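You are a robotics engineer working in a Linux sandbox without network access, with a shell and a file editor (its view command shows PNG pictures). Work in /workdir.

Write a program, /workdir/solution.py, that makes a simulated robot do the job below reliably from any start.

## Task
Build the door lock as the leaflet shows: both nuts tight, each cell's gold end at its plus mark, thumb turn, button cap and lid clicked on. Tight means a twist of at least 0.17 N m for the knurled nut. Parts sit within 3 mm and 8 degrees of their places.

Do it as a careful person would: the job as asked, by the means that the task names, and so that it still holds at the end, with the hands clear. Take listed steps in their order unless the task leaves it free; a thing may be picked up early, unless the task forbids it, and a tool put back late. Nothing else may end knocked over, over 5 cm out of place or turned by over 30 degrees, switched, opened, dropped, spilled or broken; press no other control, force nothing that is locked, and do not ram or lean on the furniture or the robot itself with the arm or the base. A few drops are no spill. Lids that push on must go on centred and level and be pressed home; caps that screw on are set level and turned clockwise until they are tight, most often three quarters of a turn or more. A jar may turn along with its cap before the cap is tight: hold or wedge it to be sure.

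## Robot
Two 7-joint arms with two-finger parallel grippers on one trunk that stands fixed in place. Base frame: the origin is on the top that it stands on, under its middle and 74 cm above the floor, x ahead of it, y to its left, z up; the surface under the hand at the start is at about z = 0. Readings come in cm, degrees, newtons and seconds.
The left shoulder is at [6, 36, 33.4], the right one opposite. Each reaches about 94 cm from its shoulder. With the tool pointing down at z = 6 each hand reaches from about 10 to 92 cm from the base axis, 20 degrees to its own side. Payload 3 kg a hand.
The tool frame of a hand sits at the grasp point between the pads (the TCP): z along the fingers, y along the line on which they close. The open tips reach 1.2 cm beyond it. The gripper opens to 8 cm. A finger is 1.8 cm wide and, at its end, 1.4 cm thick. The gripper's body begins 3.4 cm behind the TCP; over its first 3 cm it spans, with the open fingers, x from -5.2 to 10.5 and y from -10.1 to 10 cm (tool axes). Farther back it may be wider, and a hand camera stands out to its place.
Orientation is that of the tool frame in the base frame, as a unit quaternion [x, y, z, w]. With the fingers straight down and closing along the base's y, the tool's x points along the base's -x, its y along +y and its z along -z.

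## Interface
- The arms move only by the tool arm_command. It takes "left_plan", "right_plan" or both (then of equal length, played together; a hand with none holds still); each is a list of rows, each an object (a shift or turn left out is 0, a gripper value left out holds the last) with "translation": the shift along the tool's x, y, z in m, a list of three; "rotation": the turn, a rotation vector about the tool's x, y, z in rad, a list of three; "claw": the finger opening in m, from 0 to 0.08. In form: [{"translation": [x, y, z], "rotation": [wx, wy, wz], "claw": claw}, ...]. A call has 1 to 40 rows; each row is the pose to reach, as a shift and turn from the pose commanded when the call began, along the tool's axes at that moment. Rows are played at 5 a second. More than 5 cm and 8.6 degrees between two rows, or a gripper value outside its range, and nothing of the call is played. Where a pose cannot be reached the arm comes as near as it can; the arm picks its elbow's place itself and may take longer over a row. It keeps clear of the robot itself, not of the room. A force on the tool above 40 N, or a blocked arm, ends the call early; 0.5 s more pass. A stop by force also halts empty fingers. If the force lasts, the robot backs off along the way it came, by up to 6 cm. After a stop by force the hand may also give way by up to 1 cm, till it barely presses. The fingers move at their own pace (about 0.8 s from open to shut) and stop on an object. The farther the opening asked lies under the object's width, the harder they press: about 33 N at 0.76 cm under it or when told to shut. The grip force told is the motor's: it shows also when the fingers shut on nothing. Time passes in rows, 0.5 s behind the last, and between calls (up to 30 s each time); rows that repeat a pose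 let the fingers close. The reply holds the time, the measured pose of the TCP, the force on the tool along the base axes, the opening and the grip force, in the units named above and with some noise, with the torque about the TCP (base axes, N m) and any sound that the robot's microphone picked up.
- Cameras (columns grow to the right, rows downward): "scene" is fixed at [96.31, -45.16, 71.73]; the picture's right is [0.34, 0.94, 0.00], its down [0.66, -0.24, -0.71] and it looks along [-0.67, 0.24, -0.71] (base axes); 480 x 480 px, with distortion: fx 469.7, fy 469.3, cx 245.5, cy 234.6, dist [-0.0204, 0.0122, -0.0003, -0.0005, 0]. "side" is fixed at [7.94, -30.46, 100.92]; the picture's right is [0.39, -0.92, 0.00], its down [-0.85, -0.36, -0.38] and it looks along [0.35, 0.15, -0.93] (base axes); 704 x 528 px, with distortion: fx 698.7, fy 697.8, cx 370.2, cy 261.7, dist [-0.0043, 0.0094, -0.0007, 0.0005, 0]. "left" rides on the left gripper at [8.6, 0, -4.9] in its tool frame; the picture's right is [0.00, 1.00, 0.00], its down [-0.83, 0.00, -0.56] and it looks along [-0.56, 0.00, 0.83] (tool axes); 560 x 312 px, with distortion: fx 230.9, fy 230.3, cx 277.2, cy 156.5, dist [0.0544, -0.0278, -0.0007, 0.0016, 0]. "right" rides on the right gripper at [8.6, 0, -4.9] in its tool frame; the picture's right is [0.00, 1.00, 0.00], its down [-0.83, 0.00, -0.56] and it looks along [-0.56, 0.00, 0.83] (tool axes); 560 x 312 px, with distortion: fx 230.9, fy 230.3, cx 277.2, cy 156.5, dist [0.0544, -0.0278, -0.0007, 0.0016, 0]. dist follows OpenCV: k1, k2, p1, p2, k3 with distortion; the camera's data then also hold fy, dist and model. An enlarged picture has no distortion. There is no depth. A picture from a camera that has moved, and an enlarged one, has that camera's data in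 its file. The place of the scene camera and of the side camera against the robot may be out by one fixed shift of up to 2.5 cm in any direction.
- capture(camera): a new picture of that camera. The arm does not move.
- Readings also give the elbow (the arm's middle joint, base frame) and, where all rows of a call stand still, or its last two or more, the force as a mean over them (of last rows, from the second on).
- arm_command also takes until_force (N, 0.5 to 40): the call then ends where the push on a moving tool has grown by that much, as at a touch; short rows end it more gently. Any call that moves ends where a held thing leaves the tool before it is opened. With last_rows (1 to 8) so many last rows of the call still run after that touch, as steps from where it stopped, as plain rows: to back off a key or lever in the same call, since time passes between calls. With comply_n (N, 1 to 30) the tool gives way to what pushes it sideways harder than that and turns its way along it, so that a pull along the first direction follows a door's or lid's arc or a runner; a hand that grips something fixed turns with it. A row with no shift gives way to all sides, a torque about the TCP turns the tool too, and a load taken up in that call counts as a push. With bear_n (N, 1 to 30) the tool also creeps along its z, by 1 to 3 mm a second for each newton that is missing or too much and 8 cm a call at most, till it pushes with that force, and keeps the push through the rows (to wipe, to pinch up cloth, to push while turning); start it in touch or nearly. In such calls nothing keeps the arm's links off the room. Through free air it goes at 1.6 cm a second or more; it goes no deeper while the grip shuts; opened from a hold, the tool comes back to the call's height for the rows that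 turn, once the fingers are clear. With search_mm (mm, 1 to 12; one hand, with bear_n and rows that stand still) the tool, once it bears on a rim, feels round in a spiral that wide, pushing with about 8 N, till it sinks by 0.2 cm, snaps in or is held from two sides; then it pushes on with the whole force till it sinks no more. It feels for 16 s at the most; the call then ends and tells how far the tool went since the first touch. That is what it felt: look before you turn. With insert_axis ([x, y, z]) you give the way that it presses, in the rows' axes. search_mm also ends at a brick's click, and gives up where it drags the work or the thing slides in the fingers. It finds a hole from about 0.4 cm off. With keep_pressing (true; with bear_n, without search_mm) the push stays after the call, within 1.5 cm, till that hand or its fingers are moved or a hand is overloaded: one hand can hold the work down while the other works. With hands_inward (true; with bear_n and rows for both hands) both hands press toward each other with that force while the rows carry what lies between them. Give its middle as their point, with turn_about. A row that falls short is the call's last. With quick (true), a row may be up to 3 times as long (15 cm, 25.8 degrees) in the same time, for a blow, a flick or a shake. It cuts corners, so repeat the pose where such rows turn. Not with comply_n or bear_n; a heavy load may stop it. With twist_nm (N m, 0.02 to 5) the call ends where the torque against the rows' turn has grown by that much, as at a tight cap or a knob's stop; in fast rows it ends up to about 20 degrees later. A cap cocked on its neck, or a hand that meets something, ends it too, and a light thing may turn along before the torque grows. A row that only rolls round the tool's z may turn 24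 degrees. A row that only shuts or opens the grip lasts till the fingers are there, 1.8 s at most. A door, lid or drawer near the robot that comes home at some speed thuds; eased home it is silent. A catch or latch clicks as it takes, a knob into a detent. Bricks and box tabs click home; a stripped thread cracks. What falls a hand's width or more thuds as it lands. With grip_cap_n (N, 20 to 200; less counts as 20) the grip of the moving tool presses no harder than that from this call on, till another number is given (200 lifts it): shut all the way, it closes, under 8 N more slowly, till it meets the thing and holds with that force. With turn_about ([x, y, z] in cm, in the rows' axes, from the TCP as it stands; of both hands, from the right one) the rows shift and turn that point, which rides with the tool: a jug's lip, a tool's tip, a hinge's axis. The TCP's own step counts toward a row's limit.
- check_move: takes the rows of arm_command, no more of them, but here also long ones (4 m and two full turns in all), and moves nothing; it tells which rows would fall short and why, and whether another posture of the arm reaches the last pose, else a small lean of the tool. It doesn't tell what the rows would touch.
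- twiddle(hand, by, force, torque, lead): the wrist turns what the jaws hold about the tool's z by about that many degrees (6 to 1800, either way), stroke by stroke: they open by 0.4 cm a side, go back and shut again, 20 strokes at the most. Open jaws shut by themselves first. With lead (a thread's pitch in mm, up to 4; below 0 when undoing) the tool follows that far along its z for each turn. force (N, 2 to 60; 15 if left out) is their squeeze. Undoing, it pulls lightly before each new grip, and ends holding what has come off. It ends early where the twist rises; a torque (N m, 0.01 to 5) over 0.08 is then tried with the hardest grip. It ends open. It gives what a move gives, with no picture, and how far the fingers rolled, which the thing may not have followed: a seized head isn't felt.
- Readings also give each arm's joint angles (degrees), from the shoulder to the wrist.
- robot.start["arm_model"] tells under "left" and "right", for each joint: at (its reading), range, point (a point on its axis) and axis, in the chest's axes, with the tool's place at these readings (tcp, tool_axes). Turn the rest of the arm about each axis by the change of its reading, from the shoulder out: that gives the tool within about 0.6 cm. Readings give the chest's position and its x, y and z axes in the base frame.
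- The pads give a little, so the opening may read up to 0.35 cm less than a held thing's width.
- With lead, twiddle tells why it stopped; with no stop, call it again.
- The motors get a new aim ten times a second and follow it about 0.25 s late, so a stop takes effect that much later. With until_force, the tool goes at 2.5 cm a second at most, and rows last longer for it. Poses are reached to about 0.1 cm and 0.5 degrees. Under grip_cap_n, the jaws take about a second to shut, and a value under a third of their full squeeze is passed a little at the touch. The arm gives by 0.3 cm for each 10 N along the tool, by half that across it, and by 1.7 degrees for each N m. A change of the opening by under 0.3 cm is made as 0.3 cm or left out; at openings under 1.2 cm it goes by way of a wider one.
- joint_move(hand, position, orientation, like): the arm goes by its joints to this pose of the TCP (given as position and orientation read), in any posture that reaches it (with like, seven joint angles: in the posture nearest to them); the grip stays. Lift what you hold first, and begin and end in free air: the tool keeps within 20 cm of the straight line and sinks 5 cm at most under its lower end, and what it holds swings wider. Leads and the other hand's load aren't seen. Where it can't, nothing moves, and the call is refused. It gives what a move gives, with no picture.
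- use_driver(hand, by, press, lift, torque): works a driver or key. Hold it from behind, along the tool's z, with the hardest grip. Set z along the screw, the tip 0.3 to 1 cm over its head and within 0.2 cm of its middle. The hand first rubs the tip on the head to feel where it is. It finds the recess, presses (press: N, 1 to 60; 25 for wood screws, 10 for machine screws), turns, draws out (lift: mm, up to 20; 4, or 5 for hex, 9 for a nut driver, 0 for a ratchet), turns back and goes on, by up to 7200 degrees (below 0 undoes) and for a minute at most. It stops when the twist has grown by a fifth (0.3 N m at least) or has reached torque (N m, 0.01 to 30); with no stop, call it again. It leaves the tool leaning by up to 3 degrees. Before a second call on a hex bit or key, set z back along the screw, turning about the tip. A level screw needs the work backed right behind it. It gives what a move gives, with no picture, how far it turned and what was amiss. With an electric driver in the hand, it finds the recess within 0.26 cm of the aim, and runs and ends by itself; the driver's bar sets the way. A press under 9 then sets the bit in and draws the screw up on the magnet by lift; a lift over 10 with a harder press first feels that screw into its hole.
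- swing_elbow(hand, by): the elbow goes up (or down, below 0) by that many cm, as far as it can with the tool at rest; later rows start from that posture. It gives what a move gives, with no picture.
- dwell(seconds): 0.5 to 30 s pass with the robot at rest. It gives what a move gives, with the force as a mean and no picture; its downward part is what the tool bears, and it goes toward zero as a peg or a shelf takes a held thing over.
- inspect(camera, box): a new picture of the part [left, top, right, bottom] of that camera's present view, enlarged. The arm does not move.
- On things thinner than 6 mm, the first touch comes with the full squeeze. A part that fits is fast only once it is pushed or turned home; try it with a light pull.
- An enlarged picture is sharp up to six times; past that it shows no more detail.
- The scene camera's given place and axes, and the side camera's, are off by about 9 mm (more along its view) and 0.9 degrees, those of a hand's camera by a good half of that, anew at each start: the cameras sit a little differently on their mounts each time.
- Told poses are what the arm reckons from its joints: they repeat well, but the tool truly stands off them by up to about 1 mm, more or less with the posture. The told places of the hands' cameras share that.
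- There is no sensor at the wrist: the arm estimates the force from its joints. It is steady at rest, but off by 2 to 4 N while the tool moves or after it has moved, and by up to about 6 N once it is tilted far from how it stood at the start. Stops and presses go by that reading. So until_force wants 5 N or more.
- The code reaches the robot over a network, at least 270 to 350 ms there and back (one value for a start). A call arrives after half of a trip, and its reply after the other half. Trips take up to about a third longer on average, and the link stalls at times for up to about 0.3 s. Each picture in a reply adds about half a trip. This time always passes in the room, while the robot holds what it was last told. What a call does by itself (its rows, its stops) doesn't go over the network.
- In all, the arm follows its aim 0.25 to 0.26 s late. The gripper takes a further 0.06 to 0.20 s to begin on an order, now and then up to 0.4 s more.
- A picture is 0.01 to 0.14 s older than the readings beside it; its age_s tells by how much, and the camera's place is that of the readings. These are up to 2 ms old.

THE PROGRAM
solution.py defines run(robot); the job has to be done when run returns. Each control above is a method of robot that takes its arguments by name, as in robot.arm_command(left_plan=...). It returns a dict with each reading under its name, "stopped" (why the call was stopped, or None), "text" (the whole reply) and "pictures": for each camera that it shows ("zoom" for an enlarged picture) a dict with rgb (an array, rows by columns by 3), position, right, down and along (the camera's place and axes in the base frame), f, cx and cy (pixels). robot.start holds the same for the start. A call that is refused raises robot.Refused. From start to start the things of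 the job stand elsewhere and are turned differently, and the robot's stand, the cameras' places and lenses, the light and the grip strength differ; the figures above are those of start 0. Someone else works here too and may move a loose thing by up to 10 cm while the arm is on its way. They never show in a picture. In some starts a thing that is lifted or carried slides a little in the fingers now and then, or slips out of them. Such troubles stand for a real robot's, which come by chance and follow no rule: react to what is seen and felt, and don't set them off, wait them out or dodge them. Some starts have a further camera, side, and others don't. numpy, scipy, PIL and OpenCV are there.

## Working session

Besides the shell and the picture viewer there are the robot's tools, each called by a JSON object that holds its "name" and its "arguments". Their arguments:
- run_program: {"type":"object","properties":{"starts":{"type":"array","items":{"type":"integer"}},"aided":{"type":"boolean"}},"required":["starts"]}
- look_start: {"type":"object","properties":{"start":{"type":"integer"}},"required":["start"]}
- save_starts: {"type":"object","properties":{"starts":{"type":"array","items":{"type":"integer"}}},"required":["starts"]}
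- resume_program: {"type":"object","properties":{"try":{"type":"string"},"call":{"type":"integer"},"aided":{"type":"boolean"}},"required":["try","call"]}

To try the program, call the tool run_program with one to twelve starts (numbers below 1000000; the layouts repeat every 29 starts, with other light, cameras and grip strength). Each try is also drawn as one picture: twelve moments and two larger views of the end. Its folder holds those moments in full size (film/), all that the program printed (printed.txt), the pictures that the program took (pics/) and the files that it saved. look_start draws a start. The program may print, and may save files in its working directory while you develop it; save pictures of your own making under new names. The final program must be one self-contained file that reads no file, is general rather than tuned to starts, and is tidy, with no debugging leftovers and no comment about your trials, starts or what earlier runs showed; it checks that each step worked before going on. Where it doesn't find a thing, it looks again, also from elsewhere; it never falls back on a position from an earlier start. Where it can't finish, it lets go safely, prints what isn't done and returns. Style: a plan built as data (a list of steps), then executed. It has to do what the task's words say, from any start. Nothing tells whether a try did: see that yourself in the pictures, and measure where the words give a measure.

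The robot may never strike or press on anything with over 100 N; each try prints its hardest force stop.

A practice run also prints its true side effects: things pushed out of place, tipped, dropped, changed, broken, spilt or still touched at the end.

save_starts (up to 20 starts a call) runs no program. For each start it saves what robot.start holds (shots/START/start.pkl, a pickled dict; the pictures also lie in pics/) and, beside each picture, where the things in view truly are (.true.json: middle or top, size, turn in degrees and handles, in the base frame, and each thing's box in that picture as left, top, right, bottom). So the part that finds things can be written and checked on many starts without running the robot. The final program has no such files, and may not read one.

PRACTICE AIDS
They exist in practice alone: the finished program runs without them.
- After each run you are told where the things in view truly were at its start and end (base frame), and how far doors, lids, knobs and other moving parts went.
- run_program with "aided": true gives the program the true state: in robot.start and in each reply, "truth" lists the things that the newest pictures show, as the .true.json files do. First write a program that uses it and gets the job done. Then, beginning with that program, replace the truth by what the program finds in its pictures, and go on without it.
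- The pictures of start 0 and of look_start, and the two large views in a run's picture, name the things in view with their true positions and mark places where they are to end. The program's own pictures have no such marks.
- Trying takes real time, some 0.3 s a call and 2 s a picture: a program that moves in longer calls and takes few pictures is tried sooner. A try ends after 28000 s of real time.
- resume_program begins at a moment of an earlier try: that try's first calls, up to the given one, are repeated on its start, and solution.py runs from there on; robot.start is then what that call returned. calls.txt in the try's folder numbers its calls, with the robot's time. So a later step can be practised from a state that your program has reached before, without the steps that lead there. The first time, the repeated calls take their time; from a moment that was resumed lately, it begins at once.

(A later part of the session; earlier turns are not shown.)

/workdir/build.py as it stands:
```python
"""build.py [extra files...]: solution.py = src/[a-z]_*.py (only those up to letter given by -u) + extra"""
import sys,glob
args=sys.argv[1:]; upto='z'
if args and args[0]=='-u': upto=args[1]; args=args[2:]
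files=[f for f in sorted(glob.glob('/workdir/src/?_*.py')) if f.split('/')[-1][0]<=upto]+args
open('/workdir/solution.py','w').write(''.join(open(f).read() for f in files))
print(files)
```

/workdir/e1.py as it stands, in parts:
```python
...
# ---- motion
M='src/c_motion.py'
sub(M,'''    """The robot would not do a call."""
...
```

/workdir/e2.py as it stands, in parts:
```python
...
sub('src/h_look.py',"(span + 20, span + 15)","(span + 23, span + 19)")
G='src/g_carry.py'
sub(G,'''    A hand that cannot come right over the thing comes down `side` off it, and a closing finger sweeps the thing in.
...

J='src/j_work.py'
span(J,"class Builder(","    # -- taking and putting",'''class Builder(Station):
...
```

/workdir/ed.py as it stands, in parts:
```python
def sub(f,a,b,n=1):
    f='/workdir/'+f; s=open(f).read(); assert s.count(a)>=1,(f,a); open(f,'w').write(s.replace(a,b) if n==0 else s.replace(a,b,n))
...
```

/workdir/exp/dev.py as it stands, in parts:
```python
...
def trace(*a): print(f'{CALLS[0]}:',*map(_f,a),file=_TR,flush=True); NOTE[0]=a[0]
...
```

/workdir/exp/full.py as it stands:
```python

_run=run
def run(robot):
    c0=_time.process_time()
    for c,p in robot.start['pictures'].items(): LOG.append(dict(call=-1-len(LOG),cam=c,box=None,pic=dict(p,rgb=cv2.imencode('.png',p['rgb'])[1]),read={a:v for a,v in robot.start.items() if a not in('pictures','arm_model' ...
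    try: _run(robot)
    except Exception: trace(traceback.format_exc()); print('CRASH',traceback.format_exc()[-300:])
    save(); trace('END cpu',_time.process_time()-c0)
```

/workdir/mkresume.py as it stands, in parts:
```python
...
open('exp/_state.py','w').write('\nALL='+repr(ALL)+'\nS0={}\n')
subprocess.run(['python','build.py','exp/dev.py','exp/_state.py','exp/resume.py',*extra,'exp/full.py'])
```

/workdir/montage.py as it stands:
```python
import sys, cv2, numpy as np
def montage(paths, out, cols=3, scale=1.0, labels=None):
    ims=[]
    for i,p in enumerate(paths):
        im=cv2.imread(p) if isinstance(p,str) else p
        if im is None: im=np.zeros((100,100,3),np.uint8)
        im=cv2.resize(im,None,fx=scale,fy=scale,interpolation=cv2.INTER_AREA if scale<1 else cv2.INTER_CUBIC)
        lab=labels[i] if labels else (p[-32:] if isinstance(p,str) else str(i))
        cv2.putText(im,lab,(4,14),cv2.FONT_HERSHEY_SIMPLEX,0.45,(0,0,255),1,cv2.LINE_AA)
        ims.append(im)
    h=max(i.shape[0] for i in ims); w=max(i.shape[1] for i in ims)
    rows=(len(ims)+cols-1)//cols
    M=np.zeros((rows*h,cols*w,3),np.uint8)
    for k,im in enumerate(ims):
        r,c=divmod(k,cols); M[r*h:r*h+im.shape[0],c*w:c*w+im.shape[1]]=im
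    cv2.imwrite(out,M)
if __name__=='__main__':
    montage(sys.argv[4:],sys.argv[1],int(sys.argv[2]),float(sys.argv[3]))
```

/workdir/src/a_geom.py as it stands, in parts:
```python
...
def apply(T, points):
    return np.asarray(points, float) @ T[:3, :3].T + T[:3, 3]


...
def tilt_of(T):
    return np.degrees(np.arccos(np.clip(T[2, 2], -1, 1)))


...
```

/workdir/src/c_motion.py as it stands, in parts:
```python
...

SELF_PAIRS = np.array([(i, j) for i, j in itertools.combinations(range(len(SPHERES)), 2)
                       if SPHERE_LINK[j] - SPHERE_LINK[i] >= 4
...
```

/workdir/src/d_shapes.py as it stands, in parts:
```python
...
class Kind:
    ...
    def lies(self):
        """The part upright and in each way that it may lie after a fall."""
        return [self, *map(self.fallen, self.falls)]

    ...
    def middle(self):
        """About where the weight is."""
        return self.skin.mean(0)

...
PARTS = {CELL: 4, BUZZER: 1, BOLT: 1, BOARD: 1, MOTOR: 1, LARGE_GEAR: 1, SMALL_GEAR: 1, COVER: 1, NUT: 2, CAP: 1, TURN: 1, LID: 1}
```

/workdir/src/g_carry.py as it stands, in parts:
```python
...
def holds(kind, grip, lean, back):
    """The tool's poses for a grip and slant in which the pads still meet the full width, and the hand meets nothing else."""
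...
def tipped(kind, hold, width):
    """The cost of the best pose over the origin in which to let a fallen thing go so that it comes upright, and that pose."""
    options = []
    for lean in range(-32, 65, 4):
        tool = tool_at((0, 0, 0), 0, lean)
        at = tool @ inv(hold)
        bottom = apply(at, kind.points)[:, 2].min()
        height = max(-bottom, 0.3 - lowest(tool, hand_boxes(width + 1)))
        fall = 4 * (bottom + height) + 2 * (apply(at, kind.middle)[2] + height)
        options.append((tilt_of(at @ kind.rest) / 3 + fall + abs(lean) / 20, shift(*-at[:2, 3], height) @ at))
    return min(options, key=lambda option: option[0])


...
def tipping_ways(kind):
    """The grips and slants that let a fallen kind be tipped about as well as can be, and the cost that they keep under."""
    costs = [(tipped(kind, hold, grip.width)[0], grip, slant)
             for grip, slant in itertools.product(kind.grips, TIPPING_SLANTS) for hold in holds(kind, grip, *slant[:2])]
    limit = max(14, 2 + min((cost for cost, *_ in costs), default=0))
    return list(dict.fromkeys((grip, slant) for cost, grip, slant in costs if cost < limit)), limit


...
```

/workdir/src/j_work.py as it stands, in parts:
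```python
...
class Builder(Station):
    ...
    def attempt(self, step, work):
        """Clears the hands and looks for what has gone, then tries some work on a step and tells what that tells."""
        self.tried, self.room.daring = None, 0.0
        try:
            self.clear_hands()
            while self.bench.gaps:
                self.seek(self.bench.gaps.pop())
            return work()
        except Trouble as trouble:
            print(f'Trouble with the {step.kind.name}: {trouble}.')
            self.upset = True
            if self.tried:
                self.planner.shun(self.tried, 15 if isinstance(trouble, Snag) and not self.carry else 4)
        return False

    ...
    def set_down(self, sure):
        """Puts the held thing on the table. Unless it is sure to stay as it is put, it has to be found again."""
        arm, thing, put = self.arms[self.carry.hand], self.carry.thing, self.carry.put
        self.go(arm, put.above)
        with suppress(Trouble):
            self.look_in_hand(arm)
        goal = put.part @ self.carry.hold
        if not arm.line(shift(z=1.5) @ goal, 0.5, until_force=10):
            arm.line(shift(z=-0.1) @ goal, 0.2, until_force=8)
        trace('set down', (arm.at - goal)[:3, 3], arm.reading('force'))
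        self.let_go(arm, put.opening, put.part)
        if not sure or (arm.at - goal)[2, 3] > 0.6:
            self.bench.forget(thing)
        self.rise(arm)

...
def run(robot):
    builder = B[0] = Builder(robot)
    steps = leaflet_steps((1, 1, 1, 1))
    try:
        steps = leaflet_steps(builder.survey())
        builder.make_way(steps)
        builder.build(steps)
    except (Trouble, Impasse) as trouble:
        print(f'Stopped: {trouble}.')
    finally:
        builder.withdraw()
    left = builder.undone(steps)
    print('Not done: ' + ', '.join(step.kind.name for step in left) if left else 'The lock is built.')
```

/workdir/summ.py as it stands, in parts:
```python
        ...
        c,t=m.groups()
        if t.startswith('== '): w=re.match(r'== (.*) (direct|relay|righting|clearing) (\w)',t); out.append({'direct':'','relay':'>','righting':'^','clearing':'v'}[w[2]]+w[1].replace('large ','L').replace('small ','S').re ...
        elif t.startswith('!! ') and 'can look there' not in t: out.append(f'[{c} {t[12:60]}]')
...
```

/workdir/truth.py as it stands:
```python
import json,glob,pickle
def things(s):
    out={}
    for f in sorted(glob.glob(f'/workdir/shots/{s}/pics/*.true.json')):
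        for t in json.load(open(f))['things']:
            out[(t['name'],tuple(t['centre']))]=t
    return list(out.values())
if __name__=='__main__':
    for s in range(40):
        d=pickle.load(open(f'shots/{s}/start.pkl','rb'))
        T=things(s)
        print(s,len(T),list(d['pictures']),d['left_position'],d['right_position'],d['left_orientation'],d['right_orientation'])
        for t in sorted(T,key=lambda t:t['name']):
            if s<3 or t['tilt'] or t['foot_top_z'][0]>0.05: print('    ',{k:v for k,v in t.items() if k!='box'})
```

```bash
cd /workdir; ls -la runs/*/log.pkl | tail -40; df -h . | tail -1; cat lib.py; ls shots | wc -l; ls shots/3
```

```text
-rw-r--r-- 1 agent agent 40356789 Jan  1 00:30 runs/015_start0/log.pkl
-rw-r--r-- 1 agent agent 21185539 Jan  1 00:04 runs/015_start16/log.pkl
-rw-r--r-- 1 agent agent 25710510 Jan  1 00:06 runs/015_start2/log.pkl
-rw-r--r-- 1 agent agent 37077174 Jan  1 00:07 runs/015_start5/log.pkl
-rw-r--r-- 1 agent agent 36347056 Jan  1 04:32 runs/021_start4/log.pkl
-rw-r--r-- 1 agent agent 20134781 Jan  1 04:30 runs/021_start6/log.pkl
-rw-r--r-- 1 agent agent 33166027 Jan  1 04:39 runs/021_start7/log.pkl
-rw-r--r-- 1 agent agent 39678438 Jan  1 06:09 runs/025_start0/log.pkl
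-rw-r--r-- 1 agent agent 21914966 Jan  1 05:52 runs/025_start22/log.pkl
-rw-r--r-- 1 agent agent   569558 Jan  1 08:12 runs/027_start9/log.pkl
-rw-r--r-- 1 agent agent  1354037 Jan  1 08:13 runs/028_start9/log.pkl
-rw-r--r-- 1 agent agent 40740135 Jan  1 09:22 runs/030_start22/log.pkl
-rw-r--r-- 1 agent agent 35774950 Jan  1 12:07 runs/033_start27/log.pkl
-rw-r--r-- 1 agent agent  1378138 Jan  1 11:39 runs/033_start28/log.pkl
-rw-r--r-- 1 agent agent  5527367 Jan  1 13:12 runs/034_start10/log.pkl
-rw-r--r-- 1 agent agent  4848858 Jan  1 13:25 runs/035_start13/log.pkl
-rw-r--r-- 1 agent agent  8073886 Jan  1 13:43 runs/036_start16/log.pkl
-rw-r--r-- 1 agent agent  2669770 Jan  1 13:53 runs/037_start2/log.pkl
/dev/vda        252G  2.1G   80G   3% /
import glob,pickle,sys,json,time
for _f in sorted(glob.glob('/workdir/src/?_*.py')): exec(compile(open(_f).read(),_f,'exec'))
from montage import montage
from truth import things as _things
KIND={'dead bolt':BOLT,'round buzzer':BUZZER,'worm motor':MOTOR,'large gear':LARGE_GEAR,'small gear':SMALL_GEAR,'circuit board':BOARD,'lock cover':COVER,'teal cell':CELL,'knurled nut':NUT,'thumb turn':TURN,'red button cap':CAP,'battery lid':LID}
def true_pose(t):
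    k=KIND[t['name']]; T=pose((*t['centre'][:2],t['centre'][2]-t['size'][2]/2 if t['centre'][2]-t['size'][2]/2>.12 else 0),t['yaw'])
    return T@shift(-1.22+.1) if k is MOTOR else T
def true_things(s):
    th=_things(s); th=th.values() if isinstance(th,dict) else th
    return [(KIND[t['name']],true_pose(t)) for t in th if t['name'] in KIND]
def start(s): return pickle.load(open(f'/workdir/shots/{s}/start.pkl','rb'))
def overlay(pic,solids,T,hiding=(),k=1,gain=.7,im=None,colour=(255,0,255)):
    if im is None: im=cv2.resize((255*(pic.rgb[...,::-1]/255.)**gain).astype('u1'),None,fx=k,fy=k,interpolation=cv2.INTER_CUBIC)
    P,n=outline(pic,solids,T,hiding)
    for p in pic.project(apply(T,P)): cv2.circle(im,(int(((p[0]+.5)*k-.5)*16),int(((p[1]+.5)*k-.5)*16)),9,colour,-1,cv2.LINE_AA,4)
    return im
KINDS={k.name:k for k in (BASE,CELL,BUZZER,BOLT,BOARD,MOTOR,LARGE_GEAR,SMALL_GEAR,COVER,NUT,CAP,TURN,LID,RACK)}
def load(run):
    L=pickle.load(open(glob.glob(f'/workdir/runs/{run:03d}_*/log.pkl' if isinstance(run,int) else f'/workdir/runs/{run}/log.pkl')[0],'rb')); out={}
    for e in L: out[e['call']]=e
    return out
def pic(e,mount=None):
    p=Picture(dict(e['pic'],rgb=cv2.imdecode(e['pic']['rgb'],1)))
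    if e['cam'] in HANDS: p.tool=p.told@inv(MOUNT); p.tool[:3,3]=e['read'][e['cam']+'_position']; p.at=p.tool@MOUNT@(mount if mount is not None else e['state']['mount'][e['cam']] if e['state'] else np.eye(4)); p.opening=e['read'][e['cam']+'_gripper_width']
    return p
def lie(n,v): return KINDS[n].perched(np.array(v)) if isinstance(v,list) else KINDS[n].lies[v]
def state(e): return [Thing(lie(n,v[0] if v else 0),T,f) for n,T,f,*v in e['state']['things']]
def draw(e,k=1,mount=None):
    p=pic(e,mount); th=[t for t in state(e)]; im=None; F=placed(finger_solids(p.opening),p.tool) if e['cam'] in HANDS else []
    for t in th: im=overlay(p,t.kind.solids,t.at,[s for u in th if u is not t and norm(u.xy-t.xy)<20 for s in u.solids]+F,k,im=im)
    return overlay(p,finger_marks(p.opening),p.tool,(),k,im=im,colour=(0,255,255)) if F else im
def trace(*a): pass
def scene(e):
    """Room, Bench, Planner as at a logged picture"""
    room=Room(); b=Bench(state(e)); T=e['state']['tall']
    for h in HANDS: room.posture[h]=np.array(e['read'][f'{h}_joint angles'],float)*SENSE[h]
    room.furnish(b.first(BASE).at,LEAFLET_STAND.moved(T)); b.fixed=np.array([p for p in room.tall[0].skin(.5) if p[2]<7])
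    return room,b,Planner(room,b)
40
pics
start.pkl
```

```bash
cd /workdir; cat > t_tip.py <<'E'
from lib import *
import sys
for part in PARTS:
    for kind in part.lies[1:]:
        ways,limit=tipping_ways(kind); out=[]
        for grip in dict.fromkeys(g for g,s in ways):
            best=min(((*tipped(kind,h,grip.width),s) for g,s in ways if g is grip for h in holds(kind,g,*s[:2])),key=lambda x:x[0])
            out.append(f'w{grip.width} cost {best[0]:.1f} tilt {tilt_of(best[1]@kind.rest):.0f} com {apply(best[1],kind.middle)[2]:.1f} low {apply(best[1],kind.points)[:,2].min():.1f} lean {best[2][0]}')
        print(part.name,round(tilt_of(kind.rest)),'limit %.1f'%limit,' | '.join(out))
E
time python t_tip.py
```

```text
cell 90 limit 14.0 w1.4 cost 7.5 tilt 6 com 1.2 low 0.2 lean -32 | w1.4 cost 8.7 tilt 6 com 1.4 low 0.3 lean -32 | w1.4 cost 7.8 tilt 6 com 1.2 low 0.2 lean -32 | w1.4 cost 11.5 tilt 10 com 1.7 low 0.5 lean -24
buzzer 90 limit 14.0 w1.4 cost 8.5 tilt 10 com 0.9 low 0.1 lean -24 | w1.4 cost 10.6 tilt 10 com 1.3 low 0.5 lean -24 | w1.4 cost 12.7 tilt 10 com 1.6 low 0.8 lean -24
buzzer 180 limit 42.5 w1.4 cost 40.5 tilt 100 com 1.3 low 0.5 lean -24 | w1.4 cost 41.0 tilt 100 com 1.3 low 0.6 lean -24 | w1.4 cost 41.0 tilt 100 com 1.3 low 0.6 lean -24
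bolt 90 limit 14.0 w6.4 cost 8.8 tilt 10 com 1.0 low 0.2 lean -24
bolt 90 limit 14.0 w2.0 cost 7.5 tilt 6 com 1.1 low 0.2 lean -32 | w2.0 cost 6.5 tilt 6 com 0.9 low -0.0 lean -32 | w2.0 cost 5.6 tilt 2 com 0.8 low 0.1 lean -32 | w2.0 cost 8.3 tilt 2 com 1.3 low 0.6 lean -32
bolt 90 limit 14.0 w2.0 cost 8.3 tilt 2 com 1.3 low 0.6 lean -32 | w2.0 cost 6.7 tilt 6 com 1.0 low 0.0 lean -32 | w2.0 cost 8.5 tilt 10 com 1.2 low 0.0 lean -24 | w2.0 cost 7.0 tilt 6 com 1.1 low 0.1 lean -32
board 180 limit 40.8 w3.6 cost 38.8 tilt 92 com 2.5 low 0.0 lean -24 | w5.0 cost 39.3 tilt 96 com 1.8 low 0.2 lean -24
board 145 limit 29.9 w5.0 cost 27.9 tilt 65 com 1.7 low -0.0 lean -24
board 123 limit 20.6 w5.0 cost 18.6 tilt 39 com 1.4 low 0.0 lean -32
motor 90 limit 14.0 w5.0 cost 10.5 tilt 10 com 1.4 low 0.4 lean -24
motor 90 limit 14.0 w5.0 cost 10.6 tilt 10 com 1.4 low 0.4 lean -24
motor 180 limit 42.1 w1.8 cost 40.1 tilt 92 com 3.1 low 0.0 lean -24 | w5.0 cost 40.5 tilt 100 com 1.4 low 0.4 lean -24 | w1.8 cost 40.1 tilt 92 com 3.1 low 0.0 lean -24
motor 90 limit 14.0 w1.8 cost 7.0 tilt 2 com 1.2 low 0.3 lean -32 | w1.8 cost 10.8 tilt 10 com 1.5 low 0.4 lean -24
large gear 90 limit 14.2 w3.1 cost 12.2 tilt 10 com 1.6 low 0.7 lean -24
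large gear 124 limit 22.7 w3.1 cost 20.7 tilt 44 com 1.6 low 0.0 lean -24
large gear 180 limit 41.4 w3.1 cost 39.4 tilt 96 com 1.9 low 0.1 lean -24
small gear 112 limit 20.4 w2.1 cost 18.4 tilt 32 com 1.6 low 0.5 lean -24
small gear 180 limit 41.6 w2.1 cost 39.6 tilt 100 com 1.4 low 0.2 lean -24
nut 90 limit 14.0 w2.4 cost 10.2 tilt 10 com 1.2 low 0.4 lean -24 | w2.4 cost 11.9 tilt 10 com 1.5 low 0.7 lean -24
nut 180 limit 40.7 w2.4 cost 38.7 tilt 100 com 1.3 low 0.0 lean -24 | w2.4 cost 38.9 tilt 100 com 1.3 low 0.0 lean -24
button cap 84 limit 14.0 w1.9 cost 8.9 tilt 4 com 1.2 low 0.6 lean -24 | w1.9 cost 11.4 tilt 4 com 1.6 low 1.0 lean -24
button cap 180 limit 41.8 w1.9 cost 39.8 tilt 100 com 1.3 low 0.3 lean -24 | w1.9 cost 40.1 tilt 100 com 1.4 low 0.3 lean -24
thumb turn 122 limit 20.8 w3.4 cost 18.8 tilt 38 com 1.6 low -0.0 lean -24
thumb turn 77 limit 14.0 w2.9 cost 9.9 tilt 1 com 1.7 low 0.9 lean -24
thumb turn 180 limit 38.9 w2.9 cost 36.9 tilt 92 com 1.7 low 0.0 lean -32
lid 90 limit 14.0 
lid 90 limit 14.0 w6.6 cost 6.4 tilt 2 com 1.5 low 0.0 lean -32
lid 160 limit 41.9 w6.6 cost 39.9 tilt 84 com 4.3 low 0.0 lean -32
lid 180 limit 41.6 w6.6 cost 39.6 tilt 84 com 4.2 low 0.0 lean -32
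real	0m6.339s
user	0m6.293s
sys	0m0.120s
```

```bash
cd /workdir; cat > e3.py <<'E'
from ed import *
sub('src/g_carry.py',"fall = 4 * (bottom + height) + 2 * (apply(at, kind.middle)[2] + height)","fall = 4 * (bottom + height) + 6 * (apply(at, kind.middle)[2] + height - kind.part.middle[2])")
sub('src/c_motion.py','''SELF_PAIRS =''','''# What may end one try at a step: trouble with the work, or a view or posture that the numerics cannot handle.
SETBACKS = (Trouble, ArithmeticError, LookupError, ValueError, RuntimeError, cv2.error)
SELF_PAIRS =''')
sub('src/j_work.py','''        except Trouble as trouble:
            print(f'Trouble with''','''        except SETBACKS as trouble:
            print(f'Trouble with''')
sub('src/j_work.py','''            with suppress(Trouble):
                move()''','''            with suppress(*SETBACKS):
                move()''')
sub('src/j_work.py',"except (Trouble, Impasse) as trouble:","except (Impasse, *SETBACKS) as trouble:")
open('exp/dev.py','a').write('''
_print=print
def print(*a):
    import sys
    e=sys.exc_info()[1]
    if e is not None and not isinstance(e,(Trouble,Impasse)): trace('Traceback',traceback.format_exc()); _print('EXC',traceback.format_exc()[-400:])
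    elif not str(a[0]).startswith('Trouble with'): _print(*a); trace('PRINT',*a)
''')
sub('summ.py',"(direct|relay|righting|clearing)","(direct|relay|righting|clearing|nudging)")
sub('summ.py',"'clearing':'v'}","'clearing':'v','nudging':'~'}")
E
python e3.py; python t_tip.py | cut -c1-170; python build.py exp/dev.py exp/full.py; python -c "import solution"
```

```text
cell 90 limit 14.0 w1.4 cost 8.2 tilt 6 com 1.2 low 0.2 lean -32 | w1.4 cost 10.1 tilt 6 com 1.4 low 0.3 lean -32 | w1.4 cost 8.7 tilt 6 com 1.2 low 0.2 lean -32
buzzer 90 limit 14.0 w1.4 cost 8.2 tilt 10 com 0.9 low 0.1 lean -24 | w1.4 cost 11.4 tilt 26 com 0.9 low 0.0 lean 40
buzzer 180 limit 43.4 w1.4 cost 41.4 tilt 116 com 0.9 low -0.0 lean 40 | w1.4 cost 41.5 tilt 116 com 0.9 low 0.0 lean 40 | w1.4 cost 41.5 tilt 116 com 0.9 low 0.0 lean 40
bolt 90 limit 14.0 w6.4 cost 8.8 tilt 10 com 1.0 low 0.2 lean -24
bolt 90 limit 14.0 w2.0 cost 8.1 tilt 6 com 1.1 low 0.2 lean -32 | w2.0 cost 6.3 tilt 6 com 0.9 low -0.0 lean -32 | w2.0 cost 5.1 tilt 2 com 0.8 low 0.1 lean -32 | w2.0 c
bolt 90 limit 14.0 w2.0 cost 9.6 tilt 6 com 1.3 low 0.3 lean -32 | w2.0 cost 6.8 tilt 6 com 1.0 low 0.0 lean -32 | w2.0 cost 9.5 tilt 10 com 1.2 low 0.0 lean -24 | w2.0 c
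board 180 limit 46.0 w5.0 cost 44.0 tilt 100 com 1.6 low -0.0 lean -24
board 145 limit 34.8 w5.0 cost 32.8 tilt 65 com 1.7 low -0.0 lean -24
board 123 limit 24.4 w5.0 cost 22.4 tilt 39 com 1.4 low 0.0 lean -32
motor 90 limit 14.0 w5.0 cost 10.8 tilt 10 com 1.4 low 0.4 lean -24
motor 90 limit 14.0 w5.0 cost 10.8 tilt 10 com 1.4 low 0.4 lean -24
motor 180 limit 42.8 w5.0 cost 40.8 tilt 100 com 1.4 low 0.4 lean -24
motor 90 limit 14.0 w1.8 cost 6.2 tilt 6 com 1.1 low 0.1 lean -32 | w1.8 cost 11.6 tilt 10 com 1.5 low 0.4 lean -24
large gear 90 limit 16.5 w3.1 cost 14.5 tilt 26 com 1.3 low 0.0 lean 40
large gear 124 limit 26.0 w3.1 cost 24.0 tilt 44 com 1.6 low 0.0 lean -24
large gear 180 limit 45.7 w3.1 cost 43.7 tilt 100 com 1.8 low 0.0 lean -24
small gear 112 limit 23.2 w2.1 cost 21.2 tilt 32 com 1.6 low 0.5 lean -24
small gear 180 limit 43.5 w2.1 cost 41.5 tilt 100 com 1.4 low 0.2 lean -24
nut 90 limit 14.0 w2.4 cost 11.0 tilt 10 com 1.2 low 0.4 lean -24 | w2.4 cost 13.7 tilt 26 com 1.2 low 0.2 lean 40
nut 180 limit 41.7 w2.4 cost 39.7 tilt 100 com 1.3 low 0.0 lean -24 | w2.4 cost 40.1 tilt 100 com 1.3 low 0.0 lean -24
button cap 84 limit 14.0 w1.9 cost 9.9 tilt 20 com 0.9 low 0.0 lean 40 | w1.9 cost 13.8 tilt 20 com 1.3 low 0.4 lean 40
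button cap 180 limit 43.7 w1.9 cost 41.7 tilt 104 com 1.2 low 0.1 lean -24 | w1.9 cost 42.2 tilt 104 com 1.2 low 0.2 lean -24
thumb turn 122 limit 21.6 w3.4 cost 19.6 tilt 38 com 1.6 low -0.0 lean -24
thumb turn 77 limit 14.0 w2.9 cost 10.7 tilt 13 com 1.5 low 0.4 lean 40
thumb turn 180 limit 40.2 w3.4 cost 39.2 tilt 100 com 1.4 low 0.0 lean -24 | w2.9 cost 38.2 tilt 92 com 1.7 low 0.0 lean -32
lid 90 limit 14.0 
lid 90 limit 14.0 w6.6 cost 4.8 tilt 2 com 1.5 low 0.0 lean -32
lid 160 limit 51.6 w6.6 cost 49.6 tilt 84 com 4.3 low 0.0 lean -32
lid 180 limit 50.9 w6.6 cost 48.9 tilt 84 com 4.2 low 0.0 lean -32
['/workdir/src/a_geom.py', '/workdir/src/b_arm.py', '/workdir/src/c_motion.py', '/workdir/src/d_shapes.py', '/workdir/src/e_vision.py', '/workdir/src/f_bench.py', '/workdir/src/g_carry.py', '/workdir/src/h_look.py', '/workdir/src/i_steps.py', '/workdir/src/j_work.py', 'exp/dev.py', 'exp/full.py']
```

```bash
cd /workdir; cat > e4.py <<'E'
from ed import *
sub('src/g_carry.py',"        fall = 4 * (bottom + height) + 6 * (apply(at, kind.middle)[2] + height - kind.part.middle[2])","""        weight = apply(at, kind.middle)[2] + height
        fall = 4 * (bottom + height) + 2 * weight + 4 * max(0, weight - 1.7)""")
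E
python e4.py; python t_tip.py | cut -c1-130 | grep -E "board|gear|cap|motor"; python build.py exp/dev.py exp/full.py >/dev/null; python -c "import solution"
```

```text
board 180 limit 41.4 w5.0 cost 39.4 tilt 100 com 1.6 low -0.0 lean -24
board 145 limit 29.9 w5.0 cost 27.9 tilt 65 com 1.7 low -0.0 lean -24
board 123 limit 20.6 w5.0 cost 18.6 tilt 39 com 1.4 low 0.0 lean -32
motor 90 limit 14.0 w5.0 cost 10.5 tilt 10 com 1.4 low 0.4 lean -24
motor 90 limit 14.0 w5.0 cost 10.6 tilt 10 com 1.4 low 0.4 lean -24
motor 180 limit 42.5 w1.8 cost 41.4 tilt 100 com 2.0 low 0.0 lean -24 | w5.0 cost 40.5 tilt 100 com 1.4 low 0.4 lean -24 | w1.8 co
motor 90 limit 14.0 w1.8 cost 7.0 tilt 2 com 1.2 low 0.3 lean -32 | w1.8 cost 10.8 tilt 10 com 1.5 low 0.4 lean -24
large gear 90 limit 14.2 w3.1 cost 12.2 tilt 10 com 1.6 low 0.7 lean -24
large gear 124 limit 22.7 w3.1 cost 20.7 tilt 44 com 1.6 low 0.0 lean -24
large gear 180 limit 41.9 w3.1 cost 39.9 tilt 100 com 1.8 low 0.0 lean -24
small gear 112 limit 20.4 w2.1 cost 18.4 tilt 32 com 1.6 low 0.5 lean -24
small gear 180 limit 41.6 w2.1 cost 39.6 tilt 100 com 1.4 low 0.2 lean -24
button cap 84 limit 14.0 w1.9 cost 8.9 tilt 4 com 1.2 low 0.6 lean -24 | w1.9 cost 11.4 tilt 4 com 1.6 low 1.0 lean -24
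button cap 180 limit 41.8 w1.9 cost 39.8 tilt 100 com 1.3 low 0.3 lean -24 | w1.9 cost 40.1 tilt 100 com 1.4 low 0.3 lean -24
```

{"name": "run_program", "arguments": {"starts": [40,41,42,43,44,45,46,47,48,49,50,51], "aided": true}}

```text
start 40: the program crashed; ended at 0 s after 0 calls; force stops 0; side effects: none; picture: runs/038_start40/film.png
truly, at the start (base frame, cm): dead bolt middle [10.0, -21.0, 0.7], turned -33.0 degrees; round buzzer middle [22.7, 1.7, 0.7], turned 96.0 degrees; worm motor middle [23.9, -3.2, 0.9], turned 13.0 degrees; large gear middle [29.7, 25.7, 0.8], turned -165.0 degrees; small gear middle [27.9, 6.8, 0.8], turned 99.0 degrees; circuit board middle [35.3, 8.2, 0.8], turned 139.0 degrees; lock cover middle [53.2, -51.5, 2.3], turned -122.0 degrees; teal cell middle [47.0, 0.8, 0.7], turned -81.0 degrees; teal cell middle [38.5, -6.3, 1.2], turned -77.0 degrees; teal cell middle [36.1, -13.1, 0.7], turned -152.0 degrees; teal cell middle [47.1, -13.7, 0.7], turned -148.0 degrees; knurled nut middle [19.7, -39.0, 0.7], turned -42.0 degrees; knurled nut middle [36.7, -51.3, 0.7], turned -21.0 degrees; thumb turn middle [48.3, -37.8, 1.1], turned -1.0 degrees; red button cap middle [37.7, -30.4, 0.6], turned -90.0 degrees; battery lid middle [41.3, -22.4, 1.6], turned -175.0 degrees
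truly, at the end (base frame, cm): dead bolt middle [10.0, -21.0, 0.7], turned -33.0 degrees; round buzzer middle [22.7, 1.7, 0.7], turned 96.0 degrees; worm motor middle [23.9, -3.2, 0.9], turned 13.0 degrees; large gear middle [29.7, 25.7, 0.8], turned -165.0 degrees; small gear middle [27.9, 6.8, 0.8], turned 99.0 degrees; circuit board middle [35.3, 8.2, 0.8], turned 139.0 degrees; lock cover middle [53.2, -51.5, 2.3], turned -122.0 degrees; teal cell middle [47.0, 0.8, 0.7], turned -81.0 degrees; teal cell middle [38.5, -6.3, 1.2], turned -77.0 degrees; teal cell middle [36.1, -13.1, 0.7], turned -152.0 degrees; teal cell middle [47.1, -13.7, 0.7], turned -148.0 degrees; knurled nut middle [19.7, -39.0, 0.7], turned -42.0 degrees; knurled nut middle [36.7, -51.3, 0.7], turned -21.0 degrees; thumb turn middle [48.3, -37.8, 1.1], turned -1.0 degrees; red button cap middle [37.7, -30.4, 0.6], turned -90.0 degrees; battery lid middle [41.3, -22.4, 1.6], turned -175.0 degrees
Traceback (most recent call last):
  File "solution.py", line 2606, in run
    try: _run(robot)
         ~~~~^^^^^^^
  File "solution.py", line 2534, in run
    steps = leaflet_steps(builder.survey())
                          ~~~~~~~~~~~~~~^^
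  File "solution.py", line 2005, in survey
    leaflet = self.find_base()
  File "solution.py", line 2023, in find_base
    trace('base', [round(g[0], 2) for g in guesses])
    ~~~~~^^^^^^^^^^^^^^^^^^^^^^^^^^^^^^^^^^^^^^^^^^^
  File "solution.py", line 2551, in trace
    def trace(*a): print(f'{CALLS[0]}:',*map(_f,a),file=_TR,flush=True); NOTE[0]=a[0]
                   ~~~~~^^^^^^^^^^^^^^^^^^^^^^^^^^^^^^^^^^^^^^^^^^^^^^^
TypeError: print() got an unexpected keyword argument 'file'

During handling of the above exception, another exception occurred:

Traceback (most recent call last):
  File "solution.py", line 2607, in run
    except Exception: trace(traceback.format_exc()); print('CRASH',traceback.format_exc()[-300:])
                      ~~~~~^^^^^^^^^^^^^^^^^^^^^^^^
  File "solution.py", line 2551, in trace
    def trace(*a): print(f'{CALLS[0]}:',*map(_f,a),file=_TR,flush=True); NOTE[0]=a[0]
                   ~~~~~^^^^^^^^^^^^^^^^^^^^^^^^^^^^^^^^^^^^^^^^^^^^^^^
TypeError: print() got an unexpected keyword argument 'file'

start 41: the program crashed; ended at 0 s after 0 calls; force stops 0; side effects: none; picture: runs/038_start41/film.png
truly, at the start (base frame, cm): dead bolt middle [38.4, -35.6, 0.7], turned 47.0 degrees; round buzzer middle [47.7, 0.2, 0.7], turned -138.0 degrees; worm motor middle [10.4, -6.7, 0.9], turned -162.0 degrees; large gear middle [16.9, 14.8, 0.8], turned -55.0 degrees; small gear middle [11.0, 12.4, 0.8], turned 123.0 degrees; circuit board middle [31.0, 22.4, 0.8], turned 6.0 degrees; lock cover middle [68.6, -31.9, 2.3], turned 61.0 degrees; teal cell middle [35.5, 10.1, 0.7], turned -89.0 degrees; teal cell middle [23.7, 8.6, 0.7], turned -8.0 degrees; teal cell middle [31.4, -2.2, 0.7], turned 97.0 degrees; teal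 cell middle [37.0, -2.3, 1.2], turned -45.0 degrees; knurled nut middle [31.9, -35.8, 0.7], turned -82.0 degrees; knurled nut middle [45.9, -35.9, 0.7], turned -67.0 degrees; thumb turn middle [48.3, -25.0, 1.1], turned 113.0 degrees; red button cap middle [46.0, -17.9, 0.6], turned -136.0 degrees; battery lid middle [44.8, -7.8, 1.6], turned -49.0 degrees
truly, at the end (base frame, cm): dead bolt middle [38.4, -35.6, 0.7], turned 47.0 degrees; round buzzer middle [47.7, 0.2, 0.7], turned -138.0 degrees; worm motor middle [10.4, -6.7, 0.9], turned -162.0 degrees; large gear middle [16.9, 14.8, 0.8], turned -55.0 degrees; small gear middle [11.0, 12.4, 0.8], turned 123.0 degrees; circuit board middle [31.0, 22.4, 0.8], turned 6.0 degrees; lock cover middle [68.6, -31.9, 2.3], turned 61.0 degrees; teal cell middle [35.5, 10.1, 0.7], turned -89.0 degrees; teal cell middle [23.7, 8.6, 0.7], turned -8.0 degrees; teal cell middle [31.4, -2.2, 0.7], turned 97.0 degrees; teal cell middle [37.0, -2.3, 1.2], turned -45.0 degrees; knurled nut middle [31.9, -35.8, 0.7], turned -82.0 degrees; knurled nut middle [45.9, -35.9, 0.7], turned -67.0 degrees; thumb turn middle [48.3, -25.0, 1.1], turned 113.0 degrees; red button cap middle [46.0, -17.9, 0.6], turned -136.0 degrees; battery lid middle [44.8, -7.8, 1.6], turned -49.0 degrees
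Traceback (most recent call last):
  File "solution.py", line 2606, in run
    try: _run(robot)
         ~~~~^^^^^^^
  File "solution.py", line 2534, in run
    steps = leaflet_steps(builder.survey())
                          ~~~~~~~~~~~~~~^^
  File "solution.py", line 2005, in survey
    leaflet = self.find_base()
  File "solution.py", line 2023, in find_base
    trace('base', [round(g[0], 2) for g in guesses])
    ~~~~~^^^^^^^^^^^^^^^^^^^^^^^^^^^^^^^^^^^^^^^^^^^
  File "solution.py", line 2551, in trace
    def trace(*a): print(f'{CALLS[0]}:',*map(_f,a),file=_TR,flush=True); NOTE[0]=a[0]
                   ~~~~~^^^^^^^^^^^^^^^^^^^^^^^^^^^^^^^^^^^^^^^^^^^^^^^
TypeError: print() got an unexpected keyword argument 'file'

During handling of the above exception, another exception occurred:

Traceback (most recent call last):
  File "solution.py", line 2607, in run
    except Exception: trace(traceback.format_exc()); print('CRASH',traceback.format_exc()[-300:])
                      ~~~~~^^^^^^^^^^^^^^^^^^^^^^^^
  File "solution.py", line 2551, in trace
    def trace(*a): print(f'{CALLS[0]}:',*map(_f,a),file=_TR,flush=True); NOTE[0]=a[0]
                   ~~~~~^^^^^^^^^^^^^^^^^^^^^^^^^^^^^^^^^^^^^^^^^^^^^^^
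TypeError: print() got an unexpected keyword argument 'file'

start 42: the program crashed; ended at 0 s after 0 calls; force stops 0; side effects: none; picture: runs/038_start42/film.png
truly, at the start (base frame, cm): dead bolt middle [43.8, -28.0, 0.7], turned -36.0 degrees; round buzzer middle [47.1, -18.4, 0.7], turned -60.0 degrees; worm motor middle [15.5, 4.1, 0.9], turned 95.0 degrees; large gear middle [23.3, 13.1, 0.8], turned -159.0 degrees; small gear middle [19.4, -7.2, 0.8], turned -81.0 degrees; circuit board middle [17.5, -23.6, 0.8], turned 102.0 degrees; lock cover middle [72.0, -22.2, 2.3], turned 119.0 degrees; teal cell middle [24.7, -0.1, 0.7], turned -43.0 degrees; teal cell middle [37.8, 7.6, 0.7], turned -93.0 degrees; teal cell middle [47.3, -0.9, 0.7], turned 81.0 degrees; teal cell middle [37.0, -2.3, 1.2], turned -45.0 degrees; knurled nut middle [47.3, -37.8, 0.7], turned -47.0 degrees; knurled nut middle [56.0, -33.4, 0.7], turned -110.0 degrees; thumb turn middle [54.8, -17.6, 1.1], turned -109.0 degrees; red button cap middle [53.3, -7.4, 0.6], turned -48.0 degrees; battery lid middle [42.7, -8.8, 1.6], turned -42.0 degrees
truly, at the end (base frame, cm): dead bolt middle [43.8, -28.0, 0.7], turned -36.0 degrees; round buzzer middle [47.1, -18.4, 0.7], turned -60.0 degrees; worm motor middle [15.5, 4.1, 0.9], turned 95.0 degrees; large gear middle [23.3, 13.1, 0.8], turned -159.0 degrees; small gear middle [19.4, -7.2, 0.8], turned -81.0 degrees; circuit board middle [17.5, -23.6, 0.8], turned 102.0 degrees; lock cover middle [72.0, -22.2, 2.3], turned 119.0 degrees; teal cell middle [24.7, -0.1, 0.7], turned -43.0 degrees; teal cell middle [37.8, 7.6, 0.7], turned -93.0 degrees; teal cell middle [47.3, -0.9, 0.7], turned 81.0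 degrees; teal cell middle [37.0, -2.3, 1.2], turned -45.0 degrees; knurled nut middle [47.3, -37.8, 0.7], turned -47.0 degrees; knurled nut middle [56.0, -33.4, 0.7], turned -110.0 degrees; thumb turn middle [54.8, -17.6, 1.1], turned -109.0 degrees; red button cap middle [53.3, -7.4, 0.6], turned -48.0 degrees; battery lid middle [42.7, -8.8, 1.6], turned -42.0 degrees
Traceback (most recent call last):
  File "solution.py", line 2606, in run
    try: _run(robot)
         ~~~~^^^^^^^
  File "solution.py", line 2534, in run
    steps = leaflet_steps(builder.survey())
                          ~~~~~~~~~~~~~~^^
  File "solution.py", line 2005, in survey
    leaflet = self.find_base()
  File "solution.py", line 2023, in find_base
    trace('base', [round(g[0], 2) for g in guesses])
    ~~~~~^^^^^^^^^^^^^^^^^^^^^^^^^^^^^^^^^^^^^^^^^^^
  File "solution.py", line 2551, in trace
    def trace(*a): print(f'{CALLS[0]}:',*map(_f,a),file=_TR,flush=True); NOTE[0]=a[0]
                   ~~~~~^^^^^^^^^^^^^^^^^^^^^^^^^^^^^^^^^^^^^^^^^^^^^^^
TypeError: print() got an unexpected keyword argument 'file'

During handling of the above exception, another exception occurred:

Traceback (most recent call last):
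  File "solution.py", line 2607, in run
    except Exception: trace(traceback.format_exc()); print('CRASH',traceback.format_exc()[-300:])
                      ~~~~~^^^^^^^^^^^^^^^^^^^^^^^^
  File "solution.py", line 2551, in trace
    def trace(*a): print(f'{CALLS[0]}:',*map(_f,a),file=_TR,flush=True); NOTE[0]=a[0]
                   ~~~~~^^^^^^^^^^^^^^^^^^^^^^^^^^^^^^^^^^^^^^^^^^^^^^^
TypeError: print() got an unexpected keyword argument 'file'

start 43: the program crashed; ended at 0 s after 0 calls; force stops 0; side effects: none; picture: runs/038_start43/film.png
truly, at the start (base frame, cm): dead bolt middle [48.4, -23.6, 0.7], turned 45.0 degrees; round buzzer middle [55.6, -27.8, 0.7], turned 11.0 degrees; worm motor middle [25.9, -23.2, 0.9], turned -46.0 degrees; large gear middle [20.7, -2.1, 0.8], turned 133.0 degrees; small gear middle [5.4, -19.4, 0.8], turned -69.0 degrees; circuit board middle [13.0, -1.8, 0.8], turned -129.0 degrees; lock cover middle [67.4, -32.0, 2.3], turned 41.0 degrees; teal cell middle [27.3, 9.4, 0.7], turned -167.0 degrees; teal cell middle [33.0, 2.9, 1.2], turned -52.0 degrees; teal cell middle [39.5, 6.5, 0.7], turned 15.0 degrees; teal cell middle [37.8, -3.1, 1.2], turned -52.0 degrees; knurled nut middle [43.8, -37.8, 0.7], turned 28.0 degrees; knurled nut middle [48.5, -32.1, 0.7], turned -82.0 degrees; thumb turn middle [60.8, -13.4, 1.1], turned 122.0 degrees; red button cap middle [50.9, -26.6, 0.6], turned -36.0 degrees; battery lid middle [47.1, -7.2, 1.6], turned 35.0 degrees
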